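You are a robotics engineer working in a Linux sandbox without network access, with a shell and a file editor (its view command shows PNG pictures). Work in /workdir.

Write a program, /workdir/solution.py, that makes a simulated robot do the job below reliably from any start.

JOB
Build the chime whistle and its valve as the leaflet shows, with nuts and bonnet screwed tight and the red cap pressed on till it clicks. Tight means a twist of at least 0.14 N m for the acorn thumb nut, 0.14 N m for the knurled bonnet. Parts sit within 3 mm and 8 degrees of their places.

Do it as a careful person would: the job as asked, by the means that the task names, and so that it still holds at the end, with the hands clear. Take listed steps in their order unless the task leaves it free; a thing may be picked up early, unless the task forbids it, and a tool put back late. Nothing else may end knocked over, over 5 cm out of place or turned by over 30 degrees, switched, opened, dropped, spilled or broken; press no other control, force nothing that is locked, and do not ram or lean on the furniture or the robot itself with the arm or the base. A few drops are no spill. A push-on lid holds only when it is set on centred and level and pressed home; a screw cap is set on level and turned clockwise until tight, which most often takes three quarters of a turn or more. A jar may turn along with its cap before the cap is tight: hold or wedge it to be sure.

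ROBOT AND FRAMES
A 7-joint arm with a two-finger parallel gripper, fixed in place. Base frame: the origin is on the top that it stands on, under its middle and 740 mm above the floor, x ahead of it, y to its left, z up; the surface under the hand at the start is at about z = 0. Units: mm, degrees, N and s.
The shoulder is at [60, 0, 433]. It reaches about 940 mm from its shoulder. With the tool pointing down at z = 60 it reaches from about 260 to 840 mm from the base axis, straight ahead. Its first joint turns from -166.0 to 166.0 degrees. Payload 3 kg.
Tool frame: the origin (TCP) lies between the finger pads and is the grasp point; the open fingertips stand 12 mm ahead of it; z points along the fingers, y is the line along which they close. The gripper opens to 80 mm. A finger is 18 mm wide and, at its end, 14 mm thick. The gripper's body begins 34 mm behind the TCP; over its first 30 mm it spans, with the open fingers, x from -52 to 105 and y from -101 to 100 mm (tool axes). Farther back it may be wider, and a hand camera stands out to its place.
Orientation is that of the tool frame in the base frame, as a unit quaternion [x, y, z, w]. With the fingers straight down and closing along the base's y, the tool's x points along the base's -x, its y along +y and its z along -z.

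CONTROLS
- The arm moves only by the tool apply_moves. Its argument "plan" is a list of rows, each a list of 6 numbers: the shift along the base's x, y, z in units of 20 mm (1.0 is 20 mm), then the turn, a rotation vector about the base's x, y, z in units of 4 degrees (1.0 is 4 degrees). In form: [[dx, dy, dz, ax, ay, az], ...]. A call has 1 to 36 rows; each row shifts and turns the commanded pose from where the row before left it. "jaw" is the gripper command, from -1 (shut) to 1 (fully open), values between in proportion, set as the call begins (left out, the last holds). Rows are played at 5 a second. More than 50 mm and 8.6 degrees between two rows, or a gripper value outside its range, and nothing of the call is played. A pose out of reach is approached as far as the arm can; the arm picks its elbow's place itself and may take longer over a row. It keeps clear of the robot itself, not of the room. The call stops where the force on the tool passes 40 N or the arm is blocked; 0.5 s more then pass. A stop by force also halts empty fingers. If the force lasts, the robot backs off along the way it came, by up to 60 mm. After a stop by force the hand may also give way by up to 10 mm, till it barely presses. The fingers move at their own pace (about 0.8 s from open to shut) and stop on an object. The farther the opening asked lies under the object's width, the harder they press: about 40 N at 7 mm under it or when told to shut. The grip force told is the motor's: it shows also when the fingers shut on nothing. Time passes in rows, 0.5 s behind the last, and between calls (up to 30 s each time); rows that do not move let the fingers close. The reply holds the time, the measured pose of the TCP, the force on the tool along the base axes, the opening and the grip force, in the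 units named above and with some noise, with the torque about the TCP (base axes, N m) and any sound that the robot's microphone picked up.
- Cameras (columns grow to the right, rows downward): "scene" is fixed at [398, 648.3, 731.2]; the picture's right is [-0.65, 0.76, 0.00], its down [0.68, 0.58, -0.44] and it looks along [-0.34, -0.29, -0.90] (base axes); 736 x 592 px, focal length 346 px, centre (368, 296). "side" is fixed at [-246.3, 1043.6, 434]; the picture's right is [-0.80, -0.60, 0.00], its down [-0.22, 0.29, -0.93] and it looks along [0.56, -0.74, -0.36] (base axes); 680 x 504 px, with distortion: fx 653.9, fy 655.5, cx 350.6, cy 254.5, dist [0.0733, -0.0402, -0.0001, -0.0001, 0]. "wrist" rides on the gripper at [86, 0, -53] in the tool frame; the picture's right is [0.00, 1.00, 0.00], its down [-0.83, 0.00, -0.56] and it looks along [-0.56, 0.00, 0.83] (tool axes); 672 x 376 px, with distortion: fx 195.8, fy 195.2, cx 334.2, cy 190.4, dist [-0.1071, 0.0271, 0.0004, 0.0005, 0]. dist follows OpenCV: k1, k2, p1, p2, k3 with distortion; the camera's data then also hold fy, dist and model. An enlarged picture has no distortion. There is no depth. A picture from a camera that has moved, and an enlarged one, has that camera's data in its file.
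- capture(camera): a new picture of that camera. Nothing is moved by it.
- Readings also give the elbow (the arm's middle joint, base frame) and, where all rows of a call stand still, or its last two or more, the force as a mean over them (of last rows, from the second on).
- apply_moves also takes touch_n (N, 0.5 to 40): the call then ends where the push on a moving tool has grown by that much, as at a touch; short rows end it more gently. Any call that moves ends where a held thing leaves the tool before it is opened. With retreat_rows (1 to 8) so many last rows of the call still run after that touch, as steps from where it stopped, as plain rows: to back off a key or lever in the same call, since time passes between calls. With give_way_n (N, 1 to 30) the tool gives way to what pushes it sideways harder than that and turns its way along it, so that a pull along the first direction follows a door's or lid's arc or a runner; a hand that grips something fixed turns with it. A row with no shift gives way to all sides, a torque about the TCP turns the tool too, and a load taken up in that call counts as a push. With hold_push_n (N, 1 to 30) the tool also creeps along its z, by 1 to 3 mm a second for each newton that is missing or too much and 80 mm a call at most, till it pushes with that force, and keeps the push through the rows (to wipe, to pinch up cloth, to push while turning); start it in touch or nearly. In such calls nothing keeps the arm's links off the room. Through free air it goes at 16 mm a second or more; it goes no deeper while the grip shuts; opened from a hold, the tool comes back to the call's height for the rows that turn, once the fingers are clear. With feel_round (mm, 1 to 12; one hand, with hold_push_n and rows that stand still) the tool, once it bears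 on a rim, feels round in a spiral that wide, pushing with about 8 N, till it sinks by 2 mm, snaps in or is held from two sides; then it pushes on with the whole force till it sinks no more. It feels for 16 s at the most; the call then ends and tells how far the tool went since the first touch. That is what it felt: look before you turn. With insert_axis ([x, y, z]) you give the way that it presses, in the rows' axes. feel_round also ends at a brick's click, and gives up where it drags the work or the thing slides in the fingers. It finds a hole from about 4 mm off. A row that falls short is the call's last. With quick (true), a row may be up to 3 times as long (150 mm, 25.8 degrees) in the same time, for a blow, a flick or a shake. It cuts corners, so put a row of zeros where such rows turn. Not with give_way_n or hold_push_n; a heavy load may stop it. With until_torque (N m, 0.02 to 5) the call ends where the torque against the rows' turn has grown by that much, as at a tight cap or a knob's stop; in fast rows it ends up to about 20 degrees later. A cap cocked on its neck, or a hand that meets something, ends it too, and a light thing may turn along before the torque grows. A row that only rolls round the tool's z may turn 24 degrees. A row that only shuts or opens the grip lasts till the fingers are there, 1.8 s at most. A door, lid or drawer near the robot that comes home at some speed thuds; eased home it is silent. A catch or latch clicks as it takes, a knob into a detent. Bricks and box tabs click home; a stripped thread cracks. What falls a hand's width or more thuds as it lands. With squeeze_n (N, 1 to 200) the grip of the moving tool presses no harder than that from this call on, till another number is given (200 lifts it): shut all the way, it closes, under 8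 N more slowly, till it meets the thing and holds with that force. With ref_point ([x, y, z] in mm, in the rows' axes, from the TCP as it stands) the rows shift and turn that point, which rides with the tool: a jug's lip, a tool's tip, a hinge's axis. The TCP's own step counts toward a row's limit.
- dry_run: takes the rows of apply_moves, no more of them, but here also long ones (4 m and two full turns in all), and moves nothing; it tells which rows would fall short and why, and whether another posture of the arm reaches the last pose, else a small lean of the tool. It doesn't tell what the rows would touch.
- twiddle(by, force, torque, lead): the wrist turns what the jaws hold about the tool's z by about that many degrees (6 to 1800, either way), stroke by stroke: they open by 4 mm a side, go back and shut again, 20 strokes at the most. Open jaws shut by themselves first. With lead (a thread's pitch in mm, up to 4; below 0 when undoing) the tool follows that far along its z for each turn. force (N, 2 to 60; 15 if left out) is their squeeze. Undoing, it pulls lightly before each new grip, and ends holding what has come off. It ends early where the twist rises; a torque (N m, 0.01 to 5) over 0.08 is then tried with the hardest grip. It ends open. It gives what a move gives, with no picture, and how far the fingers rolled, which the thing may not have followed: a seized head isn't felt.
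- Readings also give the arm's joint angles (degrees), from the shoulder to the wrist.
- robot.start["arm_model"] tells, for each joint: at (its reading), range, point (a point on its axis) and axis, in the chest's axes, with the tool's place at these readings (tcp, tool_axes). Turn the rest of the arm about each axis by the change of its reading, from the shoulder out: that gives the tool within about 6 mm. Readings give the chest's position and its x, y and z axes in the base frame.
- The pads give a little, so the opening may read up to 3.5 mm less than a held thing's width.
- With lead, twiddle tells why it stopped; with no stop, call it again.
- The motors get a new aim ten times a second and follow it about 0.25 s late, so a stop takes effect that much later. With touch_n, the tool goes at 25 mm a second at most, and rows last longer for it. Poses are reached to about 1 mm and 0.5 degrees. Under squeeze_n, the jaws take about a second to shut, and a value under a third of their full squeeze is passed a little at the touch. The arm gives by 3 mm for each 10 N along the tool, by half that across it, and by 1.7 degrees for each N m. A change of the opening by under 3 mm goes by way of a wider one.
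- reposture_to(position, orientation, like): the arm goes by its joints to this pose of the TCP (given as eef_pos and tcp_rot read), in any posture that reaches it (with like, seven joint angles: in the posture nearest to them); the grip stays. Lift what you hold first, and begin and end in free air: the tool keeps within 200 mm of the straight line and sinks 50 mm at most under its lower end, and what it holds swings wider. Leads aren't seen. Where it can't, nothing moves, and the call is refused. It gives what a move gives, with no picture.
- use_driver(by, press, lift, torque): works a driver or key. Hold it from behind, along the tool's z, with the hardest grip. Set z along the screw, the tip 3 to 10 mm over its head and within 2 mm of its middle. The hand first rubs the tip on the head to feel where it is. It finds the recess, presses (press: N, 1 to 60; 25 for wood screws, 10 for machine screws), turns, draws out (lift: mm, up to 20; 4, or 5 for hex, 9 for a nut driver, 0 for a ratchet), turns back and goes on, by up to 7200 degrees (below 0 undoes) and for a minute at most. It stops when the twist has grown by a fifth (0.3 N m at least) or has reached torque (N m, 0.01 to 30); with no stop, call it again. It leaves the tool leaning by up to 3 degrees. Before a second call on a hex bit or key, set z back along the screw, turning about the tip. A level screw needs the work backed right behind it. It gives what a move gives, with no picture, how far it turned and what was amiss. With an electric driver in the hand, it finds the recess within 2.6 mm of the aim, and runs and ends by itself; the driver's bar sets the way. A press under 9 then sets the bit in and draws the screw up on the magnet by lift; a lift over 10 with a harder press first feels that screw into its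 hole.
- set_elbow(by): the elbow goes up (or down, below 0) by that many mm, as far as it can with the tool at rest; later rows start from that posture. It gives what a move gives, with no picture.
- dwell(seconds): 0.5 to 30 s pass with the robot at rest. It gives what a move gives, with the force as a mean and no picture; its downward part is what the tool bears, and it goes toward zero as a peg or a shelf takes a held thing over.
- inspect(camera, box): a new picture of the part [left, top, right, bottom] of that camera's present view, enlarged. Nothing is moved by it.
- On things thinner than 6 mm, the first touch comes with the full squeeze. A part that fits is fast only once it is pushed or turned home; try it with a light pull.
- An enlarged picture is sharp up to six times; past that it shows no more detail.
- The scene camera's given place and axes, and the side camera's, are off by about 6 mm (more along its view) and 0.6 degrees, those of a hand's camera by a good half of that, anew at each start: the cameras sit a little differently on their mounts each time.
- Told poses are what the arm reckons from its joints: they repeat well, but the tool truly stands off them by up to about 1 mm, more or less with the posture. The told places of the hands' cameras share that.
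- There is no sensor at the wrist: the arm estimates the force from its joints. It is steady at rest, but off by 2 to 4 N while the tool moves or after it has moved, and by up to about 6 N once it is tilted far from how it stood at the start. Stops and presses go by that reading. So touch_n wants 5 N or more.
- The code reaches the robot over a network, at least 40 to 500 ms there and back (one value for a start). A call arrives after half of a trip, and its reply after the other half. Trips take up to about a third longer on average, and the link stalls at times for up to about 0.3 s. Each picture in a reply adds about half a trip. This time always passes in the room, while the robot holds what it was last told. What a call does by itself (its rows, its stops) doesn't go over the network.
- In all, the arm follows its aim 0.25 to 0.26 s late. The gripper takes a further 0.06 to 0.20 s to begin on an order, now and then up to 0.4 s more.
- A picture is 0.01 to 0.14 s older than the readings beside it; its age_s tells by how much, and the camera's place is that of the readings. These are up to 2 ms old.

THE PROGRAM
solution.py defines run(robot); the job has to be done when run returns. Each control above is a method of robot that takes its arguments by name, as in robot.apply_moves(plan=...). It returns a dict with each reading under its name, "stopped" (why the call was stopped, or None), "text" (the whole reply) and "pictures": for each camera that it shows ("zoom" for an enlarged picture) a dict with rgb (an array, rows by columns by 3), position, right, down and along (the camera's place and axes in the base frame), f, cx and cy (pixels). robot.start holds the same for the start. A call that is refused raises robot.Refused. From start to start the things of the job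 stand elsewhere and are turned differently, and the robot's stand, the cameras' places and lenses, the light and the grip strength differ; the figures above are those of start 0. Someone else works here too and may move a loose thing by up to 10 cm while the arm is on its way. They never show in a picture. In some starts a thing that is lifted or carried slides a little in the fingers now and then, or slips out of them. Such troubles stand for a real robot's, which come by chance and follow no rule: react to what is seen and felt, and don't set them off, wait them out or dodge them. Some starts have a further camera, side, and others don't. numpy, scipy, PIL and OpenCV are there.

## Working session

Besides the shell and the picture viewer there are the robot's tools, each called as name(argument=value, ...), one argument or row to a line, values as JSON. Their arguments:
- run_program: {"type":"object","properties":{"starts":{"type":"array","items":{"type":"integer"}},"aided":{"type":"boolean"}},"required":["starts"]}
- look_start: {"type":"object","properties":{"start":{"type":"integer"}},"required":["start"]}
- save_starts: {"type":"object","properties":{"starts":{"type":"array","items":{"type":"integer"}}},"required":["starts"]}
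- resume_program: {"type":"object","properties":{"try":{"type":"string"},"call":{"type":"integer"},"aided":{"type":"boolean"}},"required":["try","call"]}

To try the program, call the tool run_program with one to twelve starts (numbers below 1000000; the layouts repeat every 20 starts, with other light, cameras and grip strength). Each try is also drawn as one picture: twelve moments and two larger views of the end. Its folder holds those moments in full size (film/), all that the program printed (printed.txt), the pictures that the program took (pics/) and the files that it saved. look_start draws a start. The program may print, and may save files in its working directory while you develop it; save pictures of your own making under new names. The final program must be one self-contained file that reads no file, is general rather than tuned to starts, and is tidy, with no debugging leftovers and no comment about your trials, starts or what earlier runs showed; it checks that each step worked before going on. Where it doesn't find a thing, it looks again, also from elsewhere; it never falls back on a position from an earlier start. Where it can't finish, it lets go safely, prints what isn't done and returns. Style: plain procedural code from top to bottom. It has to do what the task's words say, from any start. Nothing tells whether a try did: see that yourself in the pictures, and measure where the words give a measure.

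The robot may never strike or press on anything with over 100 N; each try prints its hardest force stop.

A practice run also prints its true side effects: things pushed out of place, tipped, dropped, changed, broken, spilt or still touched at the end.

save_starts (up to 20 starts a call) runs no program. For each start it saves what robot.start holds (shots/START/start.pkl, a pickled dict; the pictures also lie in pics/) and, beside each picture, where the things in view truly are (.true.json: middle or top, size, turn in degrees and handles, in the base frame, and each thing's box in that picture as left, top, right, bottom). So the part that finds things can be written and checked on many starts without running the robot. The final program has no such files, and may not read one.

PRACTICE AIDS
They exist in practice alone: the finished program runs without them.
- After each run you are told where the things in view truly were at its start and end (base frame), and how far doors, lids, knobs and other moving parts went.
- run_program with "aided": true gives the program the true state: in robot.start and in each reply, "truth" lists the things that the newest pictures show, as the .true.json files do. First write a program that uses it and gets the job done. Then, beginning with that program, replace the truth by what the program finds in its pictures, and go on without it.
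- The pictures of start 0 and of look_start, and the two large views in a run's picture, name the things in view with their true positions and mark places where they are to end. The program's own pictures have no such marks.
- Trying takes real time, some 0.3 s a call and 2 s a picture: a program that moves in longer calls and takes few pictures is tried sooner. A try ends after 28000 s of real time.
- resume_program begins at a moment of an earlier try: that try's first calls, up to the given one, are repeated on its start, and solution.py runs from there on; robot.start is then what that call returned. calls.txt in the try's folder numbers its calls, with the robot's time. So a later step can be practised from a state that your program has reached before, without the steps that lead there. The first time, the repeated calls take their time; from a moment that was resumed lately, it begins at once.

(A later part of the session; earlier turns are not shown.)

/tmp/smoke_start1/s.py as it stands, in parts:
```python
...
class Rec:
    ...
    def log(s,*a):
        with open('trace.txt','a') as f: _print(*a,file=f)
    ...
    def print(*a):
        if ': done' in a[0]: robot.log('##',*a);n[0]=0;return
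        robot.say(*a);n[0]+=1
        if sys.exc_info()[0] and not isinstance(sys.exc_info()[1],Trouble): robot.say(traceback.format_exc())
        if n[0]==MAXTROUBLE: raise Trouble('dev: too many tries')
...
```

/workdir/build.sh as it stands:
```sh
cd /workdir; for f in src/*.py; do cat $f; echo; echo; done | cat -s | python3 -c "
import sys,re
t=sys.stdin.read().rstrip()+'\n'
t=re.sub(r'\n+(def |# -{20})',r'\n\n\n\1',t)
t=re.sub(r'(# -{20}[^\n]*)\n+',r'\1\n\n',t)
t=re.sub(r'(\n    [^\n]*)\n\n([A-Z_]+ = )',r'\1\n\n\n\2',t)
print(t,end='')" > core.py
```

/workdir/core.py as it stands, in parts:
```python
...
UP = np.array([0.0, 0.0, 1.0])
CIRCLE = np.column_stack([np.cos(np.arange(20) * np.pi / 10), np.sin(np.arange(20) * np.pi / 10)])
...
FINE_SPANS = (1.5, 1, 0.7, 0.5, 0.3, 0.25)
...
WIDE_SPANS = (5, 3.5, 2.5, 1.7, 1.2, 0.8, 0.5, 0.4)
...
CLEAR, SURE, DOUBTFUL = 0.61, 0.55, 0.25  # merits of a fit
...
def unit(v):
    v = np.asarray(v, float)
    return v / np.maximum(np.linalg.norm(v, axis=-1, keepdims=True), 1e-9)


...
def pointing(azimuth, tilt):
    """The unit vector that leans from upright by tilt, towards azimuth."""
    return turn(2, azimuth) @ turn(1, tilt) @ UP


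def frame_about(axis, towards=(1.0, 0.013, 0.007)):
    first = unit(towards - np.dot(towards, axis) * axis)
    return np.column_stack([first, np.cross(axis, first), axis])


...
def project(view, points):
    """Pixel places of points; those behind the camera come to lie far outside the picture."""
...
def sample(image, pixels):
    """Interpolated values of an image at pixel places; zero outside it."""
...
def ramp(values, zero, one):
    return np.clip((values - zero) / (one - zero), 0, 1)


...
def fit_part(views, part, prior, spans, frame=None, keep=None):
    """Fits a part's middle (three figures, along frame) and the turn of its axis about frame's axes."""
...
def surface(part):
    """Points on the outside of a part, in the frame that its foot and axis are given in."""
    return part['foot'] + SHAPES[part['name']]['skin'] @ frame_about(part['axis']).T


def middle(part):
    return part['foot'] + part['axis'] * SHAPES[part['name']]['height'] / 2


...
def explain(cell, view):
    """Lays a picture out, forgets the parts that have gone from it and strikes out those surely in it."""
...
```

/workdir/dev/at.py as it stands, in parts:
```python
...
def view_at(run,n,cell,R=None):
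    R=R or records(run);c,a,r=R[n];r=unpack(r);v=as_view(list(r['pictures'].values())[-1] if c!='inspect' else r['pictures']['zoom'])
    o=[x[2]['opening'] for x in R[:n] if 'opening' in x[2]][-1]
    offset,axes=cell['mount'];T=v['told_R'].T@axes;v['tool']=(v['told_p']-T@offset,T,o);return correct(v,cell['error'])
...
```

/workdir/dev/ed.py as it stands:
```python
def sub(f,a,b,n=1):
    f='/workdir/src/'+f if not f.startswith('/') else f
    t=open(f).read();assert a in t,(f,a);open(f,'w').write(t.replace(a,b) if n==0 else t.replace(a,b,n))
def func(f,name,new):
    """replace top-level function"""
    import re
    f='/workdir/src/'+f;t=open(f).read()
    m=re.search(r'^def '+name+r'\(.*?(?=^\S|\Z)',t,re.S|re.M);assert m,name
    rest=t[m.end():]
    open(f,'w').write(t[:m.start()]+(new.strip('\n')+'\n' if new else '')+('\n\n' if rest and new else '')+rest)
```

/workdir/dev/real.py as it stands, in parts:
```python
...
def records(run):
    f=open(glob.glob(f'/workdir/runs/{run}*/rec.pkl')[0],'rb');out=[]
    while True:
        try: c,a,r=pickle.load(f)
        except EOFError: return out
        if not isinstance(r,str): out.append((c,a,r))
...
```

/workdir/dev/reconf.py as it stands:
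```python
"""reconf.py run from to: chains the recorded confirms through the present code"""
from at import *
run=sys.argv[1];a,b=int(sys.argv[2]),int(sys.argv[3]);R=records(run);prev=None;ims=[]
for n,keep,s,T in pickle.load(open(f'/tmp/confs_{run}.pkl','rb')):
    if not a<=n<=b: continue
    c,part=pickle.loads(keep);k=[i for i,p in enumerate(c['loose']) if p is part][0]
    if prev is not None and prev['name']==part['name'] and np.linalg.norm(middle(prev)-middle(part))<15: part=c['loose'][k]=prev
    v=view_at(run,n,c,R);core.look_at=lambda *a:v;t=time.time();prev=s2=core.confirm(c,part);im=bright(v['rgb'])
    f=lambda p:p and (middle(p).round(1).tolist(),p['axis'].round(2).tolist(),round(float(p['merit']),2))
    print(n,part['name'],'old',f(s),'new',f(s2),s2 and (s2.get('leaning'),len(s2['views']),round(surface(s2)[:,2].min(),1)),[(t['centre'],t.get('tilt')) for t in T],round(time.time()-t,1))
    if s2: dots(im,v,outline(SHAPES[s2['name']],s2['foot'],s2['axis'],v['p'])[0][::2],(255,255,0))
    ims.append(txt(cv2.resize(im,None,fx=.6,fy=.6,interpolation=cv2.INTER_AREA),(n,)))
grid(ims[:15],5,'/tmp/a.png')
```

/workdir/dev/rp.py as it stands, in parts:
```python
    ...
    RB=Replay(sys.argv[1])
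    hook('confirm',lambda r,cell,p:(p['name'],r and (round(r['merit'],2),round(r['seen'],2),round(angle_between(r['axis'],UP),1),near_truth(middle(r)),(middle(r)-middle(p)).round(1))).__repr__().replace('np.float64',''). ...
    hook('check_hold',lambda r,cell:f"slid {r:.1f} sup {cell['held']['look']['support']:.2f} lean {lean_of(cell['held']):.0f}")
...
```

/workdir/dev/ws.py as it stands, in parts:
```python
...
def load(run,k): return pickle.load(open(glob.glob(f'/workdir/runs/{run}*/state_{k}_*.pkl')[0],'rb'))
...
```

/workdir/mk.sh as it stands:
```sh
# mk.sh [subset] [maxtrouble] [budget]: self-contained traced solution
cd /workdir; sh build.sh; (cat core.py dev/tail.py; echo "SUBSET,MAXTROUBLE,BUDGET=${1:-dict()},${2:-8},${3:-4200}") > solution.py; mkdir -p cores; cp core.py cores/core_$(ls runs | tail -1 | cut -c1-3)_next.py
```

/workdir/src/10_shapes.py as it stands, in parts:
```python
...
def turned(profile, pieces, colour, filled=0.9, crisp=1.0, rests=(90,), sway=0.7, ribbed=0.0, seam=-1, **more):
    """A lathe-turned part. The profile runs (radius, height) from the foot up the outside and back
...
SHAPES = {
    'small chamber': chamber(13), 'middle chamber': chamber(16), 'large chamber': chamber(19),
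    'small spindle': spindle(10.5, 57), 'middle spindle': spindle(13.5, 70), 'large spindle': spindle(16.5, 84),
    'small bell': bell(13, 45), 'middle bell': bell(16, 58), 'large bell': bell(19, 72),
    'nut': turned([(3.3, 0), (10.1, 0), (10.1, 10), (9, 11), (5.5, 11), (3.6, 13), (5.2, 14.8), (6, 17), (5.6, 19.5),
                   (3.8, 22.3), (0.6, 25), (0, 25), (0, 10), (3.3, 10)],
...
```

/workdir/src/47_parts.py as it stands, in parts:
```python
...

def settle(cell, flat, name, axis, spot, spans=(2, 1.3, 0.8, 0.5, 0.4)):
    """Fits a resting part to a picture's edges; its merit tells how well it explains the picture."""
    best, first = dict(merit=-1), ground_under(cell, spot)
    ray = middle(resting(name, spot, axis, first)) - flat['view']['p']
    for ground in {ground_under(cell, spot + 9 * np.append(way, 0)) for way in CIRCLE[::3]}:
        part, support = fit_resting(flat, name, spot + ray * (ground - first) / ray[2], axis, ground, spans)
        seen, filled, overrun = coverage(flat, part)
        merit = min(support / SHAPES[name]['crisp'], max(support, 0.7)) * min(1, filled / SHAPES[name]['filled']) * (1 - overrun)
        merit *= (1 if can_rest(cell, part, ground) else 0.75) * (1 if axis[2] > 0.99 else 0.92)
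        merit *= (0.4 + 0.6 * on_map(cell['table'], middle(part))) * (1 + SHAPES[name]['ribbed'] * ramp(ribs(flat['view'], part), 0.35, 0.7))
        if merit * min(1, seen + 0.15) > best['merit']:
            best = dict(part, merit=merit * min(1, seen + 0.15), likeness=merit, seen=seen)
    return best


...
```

```bash
cd /workdir; cat src/32_colour.py; cat > /tmp/t.py <<'E'
from at import *
def cue(view,part):
    sh=SHAPES[part['name']];F=frame_about(part['axis'],view['p']-part['foot'])
    top=(view['p']-middle(part))@part['axis']>0
    c=part['foot']+sh['height']*part['axis']*top
    disc=np.array([c+r*sh['radius']*(F@np.append(w,0)) for r in(.45,.6,.75) for w in CIRCLE])
    wall=np.array([part['foot']+F@[sh['radius']*np.cos(a),sh['radius']*np.sin(a),h*sh['height']] for a in np.linspace(-.9,.9,9) for h in np.linspace(.2,.8,7)])
    im=cv2.blur(view['rgb'].astype('f4'),(3,3));a,b=(np.median(sample(im,project(view,x)),0)+2 for x in(disc,wall))
    return ('top' if top else 'foot',round(abs(float(unit(view['p']-c)@part['axis'])),2),a.round(),b.round(),round(float(a.sum()/b.sum()),2),round(float(np.log(a[0]/a[1])-np.log(b[0]/b[1])),2),round(float(np.log(a[0]/a[1])),2))
for f in sorted(glob.glob('/tmp/confs_*.pkl')):
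    run=f[11:-4];R=records(run)
    for n,keep,s,T in pickle.load(open(f,'rb')):
        if s and SHAPES[s['name']]['kind'] in('bell',):
            c,part=pickle.loads(keep);v=view_at(run,n,c,R)
            print(run[-3:],n,s['name'],[t.get('tilt') for t in T],*cue(v,s))
E
dev/py /tmp/t.py | sed 's/np.float64//g'
```

```text
# ---------------------------------------------------------------- colours

def ramp(values, zero, one):
    return np.clip((values - zero) / (one - zero), 0, 1)


def chroma(rgb):
    """Red and blue against green, and green itself, as logarithms."""
    log = np.log(cv2.GaussianBlur(rgb.astype(np.float32), (0, 0), 0.9) + 6)
    return np.dstack([log[..., 0] - log[..., 1], log[..., 2] - log[..., 1], log[..., 1]])


def table_colour(views):
    """The colour of the green table top, against which all other colours are told."""
    tones = np.vstack([chroma(view['rgb'])[::3, ::3].reshape(-1, 3) for view in views])
    return np.median(tones[(tones[:, 0] + tones[:, 1] < -0.2) & (tones[:, 0] < -0.07)], 0).astype(np.float32)


def colours(cell, view):
    """How much each pixel looks like each material, from 0 to 1."""
    if 'colours' not in view:
        red, blue, light = np.moveaxis(chroma(view['rgb']) - cell['green'], 2, 0)
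        yellow = ramp(blue, -0.11, -0.22) * ramp(red, 0.0, 0.08)
        plain = ramp(blue, 0.16, 0.07) * (1 - yellow)
        grey = ramp(blue, 0.07, 0.16) * ramp(red, 0.48, 0.34)
        rust = ramp(red, 0.47, 0.55) * ramp(blue, 0.04, -0.04)
        view['colours'] = dict(table=plain * ramp(red, 0.22, 0.1), wood=plain * ramp(red, 0.22, 0.32) * (1 - rust), grey=grey,
                               paper=grey * ramp(light, -0.15, 0.1), steel=grey * ramp(light, -1.1, -0.6),
                               brass=np.maximum(yellow, rust), red=ramp(red, 0.55, 0.9) * ramp(blue, -0.2, -0.05))
    return view['colours']
221 225 small bell [0] top 0.76 [98. 78. 39.] [56. 48. 19.] 1.74 0.05 0.22
221 239 small bell [0] top 0.76 [235. 195. 107.] [49. 48. 17.] 4.7 0.15 0.19
221 265 middle bell [0] top 0.75 [160. 128.  68.] [81. 55. 21.] 2.26 -0.17 0.22
221 288 large bell [0] top 0.65 [142. 111.  60.] [67. 64. 26.] 1.99 0.21 0.25
228 212 small bell [0] top 0.79 [103.  79.  41.] [64. 62. 28.] 1.45 0.24 0.26
228 235 middle bell [0] top 0.79 [95. 73. 38.] [59. 57. 27.] 1.45 0.23 0.26
228 258 large bell [0] top 0.78 [88. 66. 33.] [61. 61. 31.] 1.22 0.27 0.28
233 282 small bell [0] top 0.66 [134.  97.  60.] [75. 67. 27.] 1.72 0.21 0.33
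233 298 small bell [90] top 0.74 [65. 56. 19.] [128. 102.  60.] 0.48 -0.08 0.14
233 323 middle bell [0] top 0.77 [113.  81.  41.] [80. 67. 29.] 1.33 0.15 0.33
233 346 large bell [] top 0.71 [207. 154.  82.] [111.  65.  25.] 2.22 -0.24 0.29
233 348 large bell [0] top 0.66 [209. 157.  84.] [114.  67.  26.] 2.17 -0.24 0.29
236 226 small bell [0] top 0.76 [109.  90.  53.] [44. 45. 20.] 2.33 0.23 0.2
236 249 middle bell [0] top 0.76 [231. 206. 126.] [49. 50. 22.] 4.66 0.13 0.12
236 278 large bell [0] top 0.76 [203. 172.  97.] [64. 44. 19.] 3.73 -0.21 0.17
237 187 small bell [0] top 0.76 [85. 65. 32.] [62. 59. 26.] 1.24 0.23 0.28
237 210 middle bell [0] top 0.83 [121.  92.  52.] [84. 53. 23.] 1.66 -0.2 0.27
237 234 large bell [0] top 0.76 [124.  95.  49.] [48. 47. 20.] 2.33 0.24 0.27
238 220 small bell [0] top 0.91 [98. 68. 30.] [56. 48. 23.] 1.55 0.21 0.37
238 249 middle bell [0] top 0.76 [84. 60. 28.] [62. 54. 20.] 1.27 0.2 0.33
238 277 large bell [0] top 0.76 [97. 68. 33.] [113.  65.  25.] 0.97 -0.2 0.35
239 215 small bell [0] top 0.74 [89. 69. 38.] [98. 59. 22.] 1.1 -0.25 0.25
239 238 middle bell [0] top 0.89 [124.  94.  57.] [48. 50. 28.] 2.2 0.32 0.27
239 262 large bell [0] top 0.74 [84. 64. 34.] [48. 47. 21.] 1.57 0.25 0.27
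246 206 small bell [0] top 0.77 [89. 71. 39.] [54. 51. 22.] 1.57 0.18 0.23
246 228 middle bell [0] top 0.77 [95. 78. 43.] [75. 54. 23.] 1.42 -0.14 0.2
246 252 large bell [] top 0.06 [25. 29. 15.] [76. 64. 32.] 0.4 -0.3 -0.12
246 256 large bell [90] top 0.34 [28. 30. 11.] [97. 78. 42.] 0.32 -0.27 -0.06
246 272 large bell [180] top 0.46 [19.  9.  3.] [72. 52. 18.] 0.22 0.45 0.78
246 276 large bell [180] top 0.77 [36. 16.  3.] [86. 58. 22.] 0.33 0.42 0.8
246 299 large bell [] top 0.45 [23. 12.  4.] [61. 56. 21.] 0.28 0.57 0.65
246 303 large bell [] top 0.78 [35. 16.  3.] [54. 53. 22.] 0.42 0.75 0.76
246 326 large bell [180] top 0.45 [19. 11.  3.] [57. 54. 21.] 0.25 0.49 0.54
246 330 large bell [180] foot 0.77 [41. 18.  3.] [50. 52. 22.] 0.5 0.88 0.83
246 334 large bell [180] foot 0.46 [17. 10.  3.] [56. 52. 20.] 0.24 0.44 0.51
246 358 large bell [90] foot 0.04 [60. 50. 26.] [66. 52. 24.] 0.96 -0.05 0.19
```

```bash
cd /workdir; cat > /tmp/e.py <<'E'
from ed import *
sub('47_parts.py',"def settle(",'''def end_fits(view, part):
    """1 if a hollow part turns its mouth to the camera and the deep brown of its inside shows there,
    -1 if that shows where its closed end should be, else 0."""
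    shape = SHAPES[part['name']]
    side = np.dot(unit(view['p'] - middle(part)), part['axis'])
    if shape['kind'] not in ('bell', 'bonnet') or abs(side) < 0.3:
        return 0
    face = np.array([(share * shape['radius'] * x, share * shape['radius'] * y, shape['height'] * (side > 0)) for share in (0.4, 0.55, 0.7) for x, y in CIRCLE])
    red, green, blue = np.log(np.median(sample(view['rgb'], project(view, part['foot'] + face @ frame_about(part['axis']).T)), 0) + 2)
    return -np.sign(side) * ramp(2 * red - green - blue, 1.65, 2.1)


def settle(''')
sub('47_parts.py',"""        if merit * min(1, seen""","""        merit *= 1 + 0.2 * end_fits(flat['view'], part)
        if merit * min(1, seen""")
E
dev/py /tmp/e.py; sh build.sh; cat > /tmp/t.py <<'E'
from at import *
run='028_start246';R=records(run);C=[]
for n,keep,s,T in pickle.load(open(f'/tmp/confs_{run}.pkl','rb')):
    if 270<n<340:
        c,part=pickle.loads(keep);v=view_at(run,n,c,R);c['loose']=[];C.append((c,explain(c,v),s))
r,h=19,72
for w in (0.6,0.9,1.2,1.5,2):
    profile = [(r - w, 0), (r, 0), (r, h - 7.5), (r + 0.4, h - 6.5), (r - 0.2, h - 5.5), (r - 0.3, h - 3), (r - 1.3, h - 1.2),(r - 3, h - 0.3), (r - 5, h), (3.5, h), (3.5, h - 3), (r - w, h - 3)]
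    SHAPES['large bell']=turned(profile, [(0, h, r + 1)], 'brass', kind='bell', grips=[(z, 2 * r) for z in (h - 15, h - 24, 14)])
    print(w,[round(settle(c,f,'large bell',-UP,middle(s)*[1,1,0],(3,2)+FINE_SPANS[:5])['merit'],2) for c,f,s in C])
E
dev/py /tmp/t.py | sed 's/np.float64//g';  dev/py dev/reconf.py 028_start246 250 360 | sed 's/np.float64//g' | cut -c1-200
```

```text
0.6 [(0.53), (0.59), (0.64), (0.66), (0.64), (0.77), (0.69)]
0.9 [(0.59), (0.61), (0.68), (0.66), (0.68), (0.76), (0.71)]
1.2 [(0.6), (0.68), (0.64), (0.67), (0.64), (0.8), (0.65)]
1.5 [(0.63), (0.7), (0.6), (0.71), (0.59), (0.86), (0.61)]
2 [(0.62), (0.59), (0.57), (0.59), (0.57), (0.75), (0.57)]
252 large bell old ([543.2, 545.7, 19.6], [0.93, -0.37, -0.01], 0.63) new ([543.2, 545.7, 19.6], [0.93, -0.37, -0.01], 0.63) (None, 1, (0.0)) [] 1.8
256 large bell old ([543.2, 545.8, 19.6], [0.93, -0.37, 0.02], 0.69) new ([543.2, 545.8, 19.6], [0.93, -0.37, 0.02], 0.69) (None, 2, (0.0)) [([543.0, 545.0, 19.0], 90)] 5.2
272 large bell old ([432.2, 492.2, 46.0], [-0.0, -0.0, 1.0], 0.67) new ([433.5, 493.6, 46.0], [-0.0, 0.0, -1.0], 0.71) (None, 1, (10.0)) [([434.0, 493.0, 46.0], 180)] 1.2
276 large bell old ([434.4, 494.6, 46.0], [0.0, -0.0, 1.0], 0.67) new ([434.1, 493.2, 46.0], [0.0, -0.0, -1.0], 0.7) (None, 2, (10.0)) [([434.0, 493.0, 46.0], 180)] 4.9
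299 large bell old ([224.1, 322.4, 36.0], [0.0, -0.0, 1.0], 0.62) new ([224.9, 324.0, 36.0], [-0.0, 0.0, -1.0], 0.71) (None, 1, (0.0)) [] 3.3
303 large bell old ([225.2, 323.4, 36.0], [0.0, -0.0, 1.0], 0.71) new ([226.0, 324.9, 36.0], [-0.0, -0.0, -1.0], 0.71) (None, 2, (0.0)) [] 5.8
326 large bell old ([224.4, 324.2, 36.0], [0.0, -0.0, 1.0], 0.64) new ([224.8, 326.1, 36.0], [-0.0, 0.0, -1.0], 0.72) (None, 3, (0.0)) [([225.0, 326.0, 36.0], 180)] 10.1
330 large bell old ([225.2, 326.2, 36.0], [-0.0, -0.0, -1.0], 0.77) new ([225.2, 326.2, 36.0], [0.0, -0.0, -1.0], 0.86) (None, 3, (0.0)) [([225.0, 326.0, 36.0], 180)] 9.3
334 large bell old ([224.6, 325.8, 36.0], [-0.0, 0.0, -1.0], 0.61) new ([224.6, 325.8, 36.0], [-0.0, 0.0, -1.0], 0.71) (None, 3, (0.0)) [([225.0, 326.0, 36.0], 180)] 10.3
358 large bell old ([223.4, 327.6, 19.6], [0.87, -0.5, 0.02], 0.65) new ([223.4, 327.6, 19.6], [0.87, -0.5, 0.02], 0.65) (None, 1, (0.0)) [([223.0, 327.0, 19.0], 90)] 2.1
```

```bash
cd /workdir; cat > /tmp/e.py <<'E'
from ed import *
func('65_take.py','reconcile','''
def reconcile(part):
    """Fits a part in whatever pose to its pictures from several sides, since it may lean on something."""
    def rated(axis, prior, spans):
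        start = dict(part, axis=axis, foot=middle(part) - axis * SHAPES[part['name']]['height'] / 2)
        fit, support = fit_part(part['views'], start, prior, spans)
        return dict(fit, merit=support * (1 + 0.2 * end_fits(part['views'][-1], fit)))
    axes = [part['axis']] + [axis for tilt in (25, 65, 115, 155) for axis in pointing(np.arange(0, 360, 60), tilt)]
    free = max((rated(axis, [4, 4, 4, 20, 20, 20], WIDE_SPANS) for axis in axes), key=lambda fit: fit['merit'])
    if free['merit'] > max(SURE, rated(part['axis'], [2, 2, 0.5, 1, 1, 5], WIDE_SPANS[2:])['merit'] + 0.08) and surface(free)[:, 2].min() > -2:
        part.update(free, leaning=True)
''')
E
dev/py /tmp/e.py; sh mk.sh; cat dev/mc.py dev/smoke.py; (timeout 500 python3 dev/smoke.py 13 "[0,9,14,15]" 2>&1 | tail -8)
```

```text
from pl import *
def samples(lay,n,seed=0,lying=0):
    rng=np.random.default_rng(seed+lay)
    for k in range(16):
        m,cell=world(lay,k);st=STEPS[k];p=[q for q in cell['loose'] if q['name']==st['name']][0];room=room_of(cell,p,True)
        got=0
        for _ in range(200):
            a=rng.uniform(0,360);x=middle(p)+turn(2,a)[:,0]*rng.uniform(50,100);g=ground_under(cell,x)
            q=resting(p['name'],x,pointing(rng.uniform(0,360),SHAPES[p['name']]['rests'][0]) if lying else p['axis'],g);P=surface(q)
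            if block_distance(room,P*[1,1,0]+UP*(g+14)).min()<12 or cdist(P[:,:2],room[1][:,:2]).min()<12 or not can_rest(cell,q,g): continue
            if box_distance(relative(cell['leaflet'],P*[1,1,0]),*EASEL[0]).min()<10 or box_distance(relative(cell['manifold'],P*[1,1,0]),*PLATE).min()<10 or box_distance(P[:,:2],*STAND[:,:2]).min()<10 or np.hypot(*x[:2])>880: continue
            q['merit']=.8;yield k,dict(cell,loose=[o for o in cell['loose'] if o is not p]+[q]),q
            got+=1
            if got==n: break
if __name__=='__main__':
    bad=[];tot=0
    for lay in eval(sys.argv[1]):
        for k,cell,q in samples(lay,int(sys.argv[2]),0,int(sys.argv[3])):
            tot+=1;t=time.time()
            if plan_pick(cell,q,None) is None:
                print(lay,k,q['name'],'L'*int(q['axis'][2]<.9),middle(q).round(),'r',round(np.hypot(*q['foot'][:2])),'leaf',relative(cell['leaflet'],middle(q))[:2].round(),'man',relative(cell['manifold'],middle(q))[:2].round(),round(time.time()-t,1),flush=True);bad.append((lay,k,cell,q))
    print(len(bad),'of',tot);pickle.dump(bad,open(sys.argv[4],'wb'))
"""runs solution.py on the mock: smoke.py layout [subset]"""
import sys,runpy;sys.path.insert(0,'/workdir/dev')
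from mock import *
os.makedirs('/tmp/smoke_start1',exist_ok=True);os.chdir('/tmp/smoke_start1')
t=open('/workdir/solution.py').read()
if len(sys.argv)>2: t+=f'\nSUBSET={{1:{sys.argv[2]}}}\n'
open('s.py','w').write(t);runpy.run_path('s.py')['run'](Mock(int(sys.argv[1])))
   [down] nut [ 450.17 -754.91   22.5 ] 0
[219 340s] bonnet: the nut was not gripped
   [down] nut [ 450.12 -754.94   22.5 ] 0
[233 361s] bonnet: the nut was not gripped
   [down] nut [ 450.07 -754.97   22.5 ] 0
[247 383s] bonnet: the nut was not gripped
[247 383s] Stopping: dev: too many tries. Not done: bonnet, red cap.
[250 388s] end, real 105 cpu 107
```

```bash
cd /workdir; cat dev/mock.py | sed -n 10,125p; grep "##" /tmp/smoke_start1/trace.txt | tail -14
```

```text
        s.w=w=dict(manifold=np.array([*m['centre'][:2],m['yaw']],float),loose=[],built=[],held=None,boards=[],wall=None,leaflet=None)
        w.update(pickle.load(open('/workdir/dev/furn.pkl','rb'))[lay])
        for t in T:
            n='cap' if t['name']=='red cap' else t['name']
            if n in SHAPES: w['loose'].append(s.rest(n,t['centre'].astype(float),t['tilt']>5 or rng.random()<lying))
        for n in SHAPES:
            while sum(p['name']==n for p in w['loose'])<(3 if n=='nut' else 1): w['loose'].append(s.rest(n,s.free(),False,inv=(n=='cap' and lay==11)))
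        s.q=np.array(st['joint angles']);s.p=np.array(st['eef_pos']);s.R=Rotation.from_quat(st['tcp_rot']).as_matrix();s.o=80.;s.force=0
        v=as_view(st['pictures']['wrist']);s.lens=v;s.mount=((v['told_p']-s.p)@s.R,v['told_R']@s.R);s.start=st;s.turned={};s.on=None;s.sound=''
    def free(s,c=None,r=250):
        room=room_of(s.w)
        while True:
            x=np.append((placed(s.w['manifold'],[0,0,0]) if c is None else c)[:2]+s.rng.uniform(-r,r,2),30);r+=.5
            if 300<np.hypot(*x[:2])<800 and block_distance(room,x[None]+20*UP)[0]>38 and cdist(x[None,:2],room[1][:,:2]).min()>45 and all(abs(box_distance(relative(b,x)[:2],*BOARD[:,:2]))>35 for b in s.w['boards']): return x
    def rest(s,n,c,lying,inv=False):
        room=room_of(s.w)
        for _ in range(40):
            p=resting(n,c,-UP if inv else pointing(s.rng.uniform(0,360),SHAPES[n]['rests'][0]) if lying else UP,ground_under(s.w,c));P=surface(p)
            if not lying or block_distance(room,P+.5*UP).min()>0 and cdist(P,room[1]).min()>4 and block_distance(room,P*[1,1,0]+UP*(3+ground_under(s.w,c))).min()>2.5: break
        return p
    def world(s):
        w=s.w;P=list(w['loose'])+[dict(p,foot=placed(w['manifold'],p['foot'])) for p in w['built']]
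        if w['held']: P.append(dict(w['held'],foot=s.p+s.R@w['held']['foot'],axis=s.R@w['held']['axis']))
        return P
    def render(s,v,size):
        w=s.w;im=np.zeros((*size,3),'u1');im[:]=(110,140,110);v['rgb']=im
        def box(pose,b,c,R=np.eye(3)):
            paint(v,im,placed(pose,box_edges(*b,20)[0]@R.T),[int(x*.75) for x in c]);t=b.copy();t[0,2]=t[1,2]
            if R[2,2]==1: paint(v,im,placed(pose,box_edges(*t,20)[0]),c)
        paint(v,im,placed(w['wall'],box_edges(np.array([0,-1500,0.]),np.array([0,1500,1500.]),60)[0]),(120,120,125))
        for b in w['boards']: box(b,BOARD,(205,175,140))
        box(w['leaflet'],LEAFLET,(255,255,255),turn(1,LEAFLET_LEAN));box([0,0,0],STAND,(50,50,55))
        box(w['manifold'],PLATE,(70,68,80));box(w['manifold'],BAR,COL['brass'])
        th=[(sh,placed(w['manifold'],f),UP) for sh,f in FITTINGS]+[(SHAPES[p['name']],p['foot'],p['axis']) for p in s.world()]
        def key(t):
            top=t[1]+t[2]*t[0]['height'];return -round(np.linalg.norm((t[1]-v['p'])[:2])/4)*1000+(t[1][2] if 'kind' in t[0] else 0)
        for sh,f,a in sorted(th,key=key):
            if not in_picture(v,project(v,f+a*sh['height']/2),-900): continue
            c=COL[sh['colour']]
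            for k,ring in enumerate(sh['rings']): paint(v,im,f+ring@frame_about(a).T,c)
            hi=f+a*sh['height'];r=sh['profile'][sh['profile'][:,1]==sh['height'],0]
            if np.dot(v['p']-hi,a)>0:
                for rr,g in ((r.max(),1.25),(r.min(),.6)): paint(v,im,hi+np.column_stack([rr*CIRCLE,np.zeros(20)])@frame_about(a).T,[min(255,int(x*g)) for x in c])
            for u in project(v,outline(sh,f,a,v['p'],.3)[0]): cv2.circle(im,(int(u[0]),int(u[1])),0,[int(x*.6) for x in c],-1)
            if sh.get('kind') in('chamber','spindle','bell') and abs(relative(w['manifold'],f)[1])<.1:
                for sh2,f2 in FITTINGS[:3]:
                    if abs(relative(w['manifold'],f)[0]-f2[0])<1: paint(v,im,placed(w['manifold'],np.maximum(f2+sh2['rings'][0],[-999,-999,hi[2]])),COL['steel'])
        return im
    def picture(s,box):
        s.pics+=1;L=s.lens;v=dict(p=s.p+s.R@s.mount[0],R=s.mount[1]@s.R.T,f=L['f'],c=L['c'],dist=L['dist']);size=L['rgb'].shape[:2]
        if box is not None:
            rays=sight(v,np.array([box[:2],box[2:],[box[0],box[3]],[box[2],box[1]]],float))@v['R'].T;e=rays[:,:2]/rays[:,2:];lo,hi=e.min(0),e.max(0)
            f=min(np.array([672,378])/(hi-lo));size=(378,672);v.update(f=np.array([f,f]),c=np.array([335.5,188.5])-f*(lo+hi)/2,dist=None)
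        im=s.render(v,size)
        if os.environ.get('PICS'): cv2.imwrite(f'/tmp/m{s.pics:03d}.jpg',im[...,::-1])
        return dict(rgb=im,position=v['p'],right=v['R'][0],down=v['R'][1],along=v['R'][2],f=v['f'][0],fy=v['f'][1],cx=v['c'][0]+.5,cy=v['c'][1]+.5,dist=v['dist'])
    def capture(s,camera): return dict(pictures=dict(wrist=s.picture(None)))
    def inspect(s,camera,box): return dict(pictures=dict(zoom=s.picture(box)))
    def reply(s,stop=None):
        s.calls+=1;t,s.sound=s.sound,''
        return {'stopped':stop,'text':'','heard':t or None,'time':s.t,'eef_pos':s.p.round(1).tolist(),'tcp_rot':Rotation.from_matrix(s.R).as_quat().tolist(),'opening':s.o,'grasp_force':s.force,'joint angles':s.q.tolist(),'force':[0,0,0],'wrist_torque':[0,0,0]}
    def mishap(s):
        w=s.w
        if w['held'] and s.rng.random()<s.trouble*.05:
            h=w['held'];w['held']=None;s.o=0;k=SHAPES[h['name']]['kind']
            w['loose'].append(s.rest(h['name'],s.free(s.p,80),s.rng.random()<.8,inv=k in('cap','chamber') and s.rng.random()<.4));print('   [drop]',h['name'],w['loose'][-1]['foot'],w['loose'][-1]['axis'])
        elif w['held'] and s.rng.random()<s.trouble*.05: w['held']['foot']=w['held']['foot']-2.5*w['held']['axis'];print('   [slide]')
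    def reposture_to(s,position,orientation,like):
        s.t+=.9+np.abs(np.array(like)-s.q).max()/45;s.q=np.array(like);s.p=np.array(position);s.R=Rotation.from_quat(orientation).as_matrix();s.mishap()
        w=s.w
        if not w['held'] and w['loose'] and s.p[2]<200 and s.rng.random()<s.trouble*.05:
            k=np.argmin([np.linalg.norm(p['foot']-s.p) for p in w['loose']]);p=w['loose'].pop(k);x=s.free(p['foot'],70);w['loose'].append(resting(p['name'],x,p['axis'],ground_under(w,x)));print('   [moved]',p['name'])
        if w['held'] and s.rng.random()<s.trouble*.01: w['manifold']=w['manifold']+[-30*np.cos(np.radians(w['leaflet'][2])),-30*np.sin(np.radians(w['leaflet'][2])),8];print('   [manifold moved]')
        return s.reply()
    def seat(s,h):
        foot=relative(s.w['manifold'],s.p+s.R@h['foot'])
        for st in STEPS:
            if st['name']==h['name'] and np.linalg.norm((foot-st['over'])[:2])<4 and foot[2]<st['entry']+.1: return st,foot
        return None,foot
    def jaw(s,o):
        w=s.w;s.t+=.25+abs(o-s.o)/100
        if w['held'] and o>s.o:
            h,w['held']=w['held'],None;st,foot=s.seat(h);a=s.R@h['axis']
            if st:
                print('   [seat]',st['title'],(foot-st['over'])[:2],round(foot[2]-st['home'],1),round(angle_between(a,UP),1),'lean',round(lean_of(h)),'turned',s.turned.get(st['title']))
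                w['built'].append(dict(name=h['name'],step=st['title'],axis=UP,foot=st['over']*[1,1,0]+UP*st['home']))
            else:
                c=s.p+s.R@middle(h);t=angle_between(a,UP);w['loose'].append(resting(h['name'],c,UP if t<20 else -UP if t>125 else pointing(heading(a),SHAPES[h['name']]['rests'][0]),ground_under(w,c)));print('   [down]',h['name'],c,round(t))
        if o<s.o and not w['held']:
            for p in s.world()[::-1]:
                P=(surface(p)-s.p)@s.R;P=P[(abs(P[:,0])<9)&(P[:,2]>-14)&(P[:,2]<12)]
                if len(P) and abs(P[:,1]).max()<s.o/2+.3:
                    ends=abs(p['axis']@s.R[:,1])>.9;sh=SHAPES[p['name']];wd=sh['height'] if ends else min((g[1] for g in sh['grips']),key=lambda g:abs(g-np.ptp(P[:,1])))
                    if o>wd: continue
                    s.o=wd-.5;s.force=25
                    if 'step' in p: s.on=[b for b in w['built'] if b['step']==p['step']][0]
                    else:
                        w['loose']=[x for x in w['loose'] if x is not p];w['held']=dict(name=p['name'],foot=(p['foot']-s.p)@s.R,axis=p['axis']@s.R);h=w['held']
                        if ends: return
                        c=h['foot']-h['axis']*np.dot(h['foot'],h['axis']);a=unit(h['axis']*[1,0,1]);h['foot']=c*[1,0,1]+a*np.dot(h['foot'],h['axis']);h['axis']=a
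                    return
        if not w['held']: s.o=o;s.force=25*(o==0);s.on=None
    def ik(s):
        q=s.q.copy()
        for it in range(40):
            P,F=forward(q+np.vstack([np.zeros(7),.01*np.eye(7)]));P,F=P[:,-1],F[:,-1]
            e=np.append(s.p-P[0],5*spin_of(s.R@F[0].T))
            if np.abs(e).max()<.3 and it>1: s.q=q;return True
            J=np.column_stack([P[1:]-P[0],5*Rotation.from_matrix(F[1:]@F[0].T).as_rotvec(degrees=True)]).T/.01
            free=np.ones(7)
            for _ in range(2):
                K=J*free;G=K.T@np.linalg.inv(K@K.T+.05*np.eye(6));dq=G@e+0
                free=free*((q+dq>LIMITS[:,0]-2)&(q+dq<LIMITS[:,1]+2))
            q=np.clip(q+dq*min(1,10/(1e-9+np.abs(dq).max())),LIMITS[:,0]-2,LIMITS[:,1]+2)
        return False
    def apply_moves(s,plan,jaw=None,touch_n=None,until_torque=None,squeeze_n=None,quick=False):
## nut on the middle bell: done
## nut on the large bell: done
## spring: done
## plunger: done
## bonnet: the nut was not gripped
## bonnet: the nut was not gripped
## bonnet: the nut was not gripped
## bonnet: the nut was not gripped
## bonnet: the nut was not gripped
## bonnet: the nut was not gripped
## bonnet: the nut was not gripped
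## bonnet: the nut was not gripped
## Stopping: dev: too many tries. Not done: bonnet, red cap.
## end, real 105 cpu 107
```

```bash
cd /workdir; ls; wc -l src/*.py core.py solution.py; cat mk.sh
```

```text
__pycache__
build.sh
core.py
cores
dev
mk.sh
mont.py
pics
runs
shots
solution.py
src
src_old1
src_old2
start0
    11 src/00_head.py
    61 src/10_shapes.py
    47 src/12_fixtures.py
    23 src/15_hand.py
   105 src/20_geom.py
   221 src/30_camera.py
    30 src/32_colour.py
    37 src/35_models.py
    80 src/40_arm.py
   102 src/42_room.py
   118 src/45_furniture.py
   241 src/47_parts.py
   196 src/50_motion.py
   167 src/55_survey.py
   260 src/60_plan.py
   237 src/65_take.py
   127 src/70_fit.py
   107 src/80_screw.py
    92 src/90_run.py
  2295 core.py
  2340 solution.py
  6897 total
# mk.sh [subset] [maxtrouble] [budget]: self-contained traced solution
cd /workdir; sh build.sh; (cat core.py dev/tail.py; echo "SUBSET,MAXTROUBLE,BUDGET=${1:-dict()},${2:-8},${3:-4200}") > solution.py; mkdir -p cores; cp core.py cores/core_$(ls runs | tail -1 | cut -c1-3)_next.py
```

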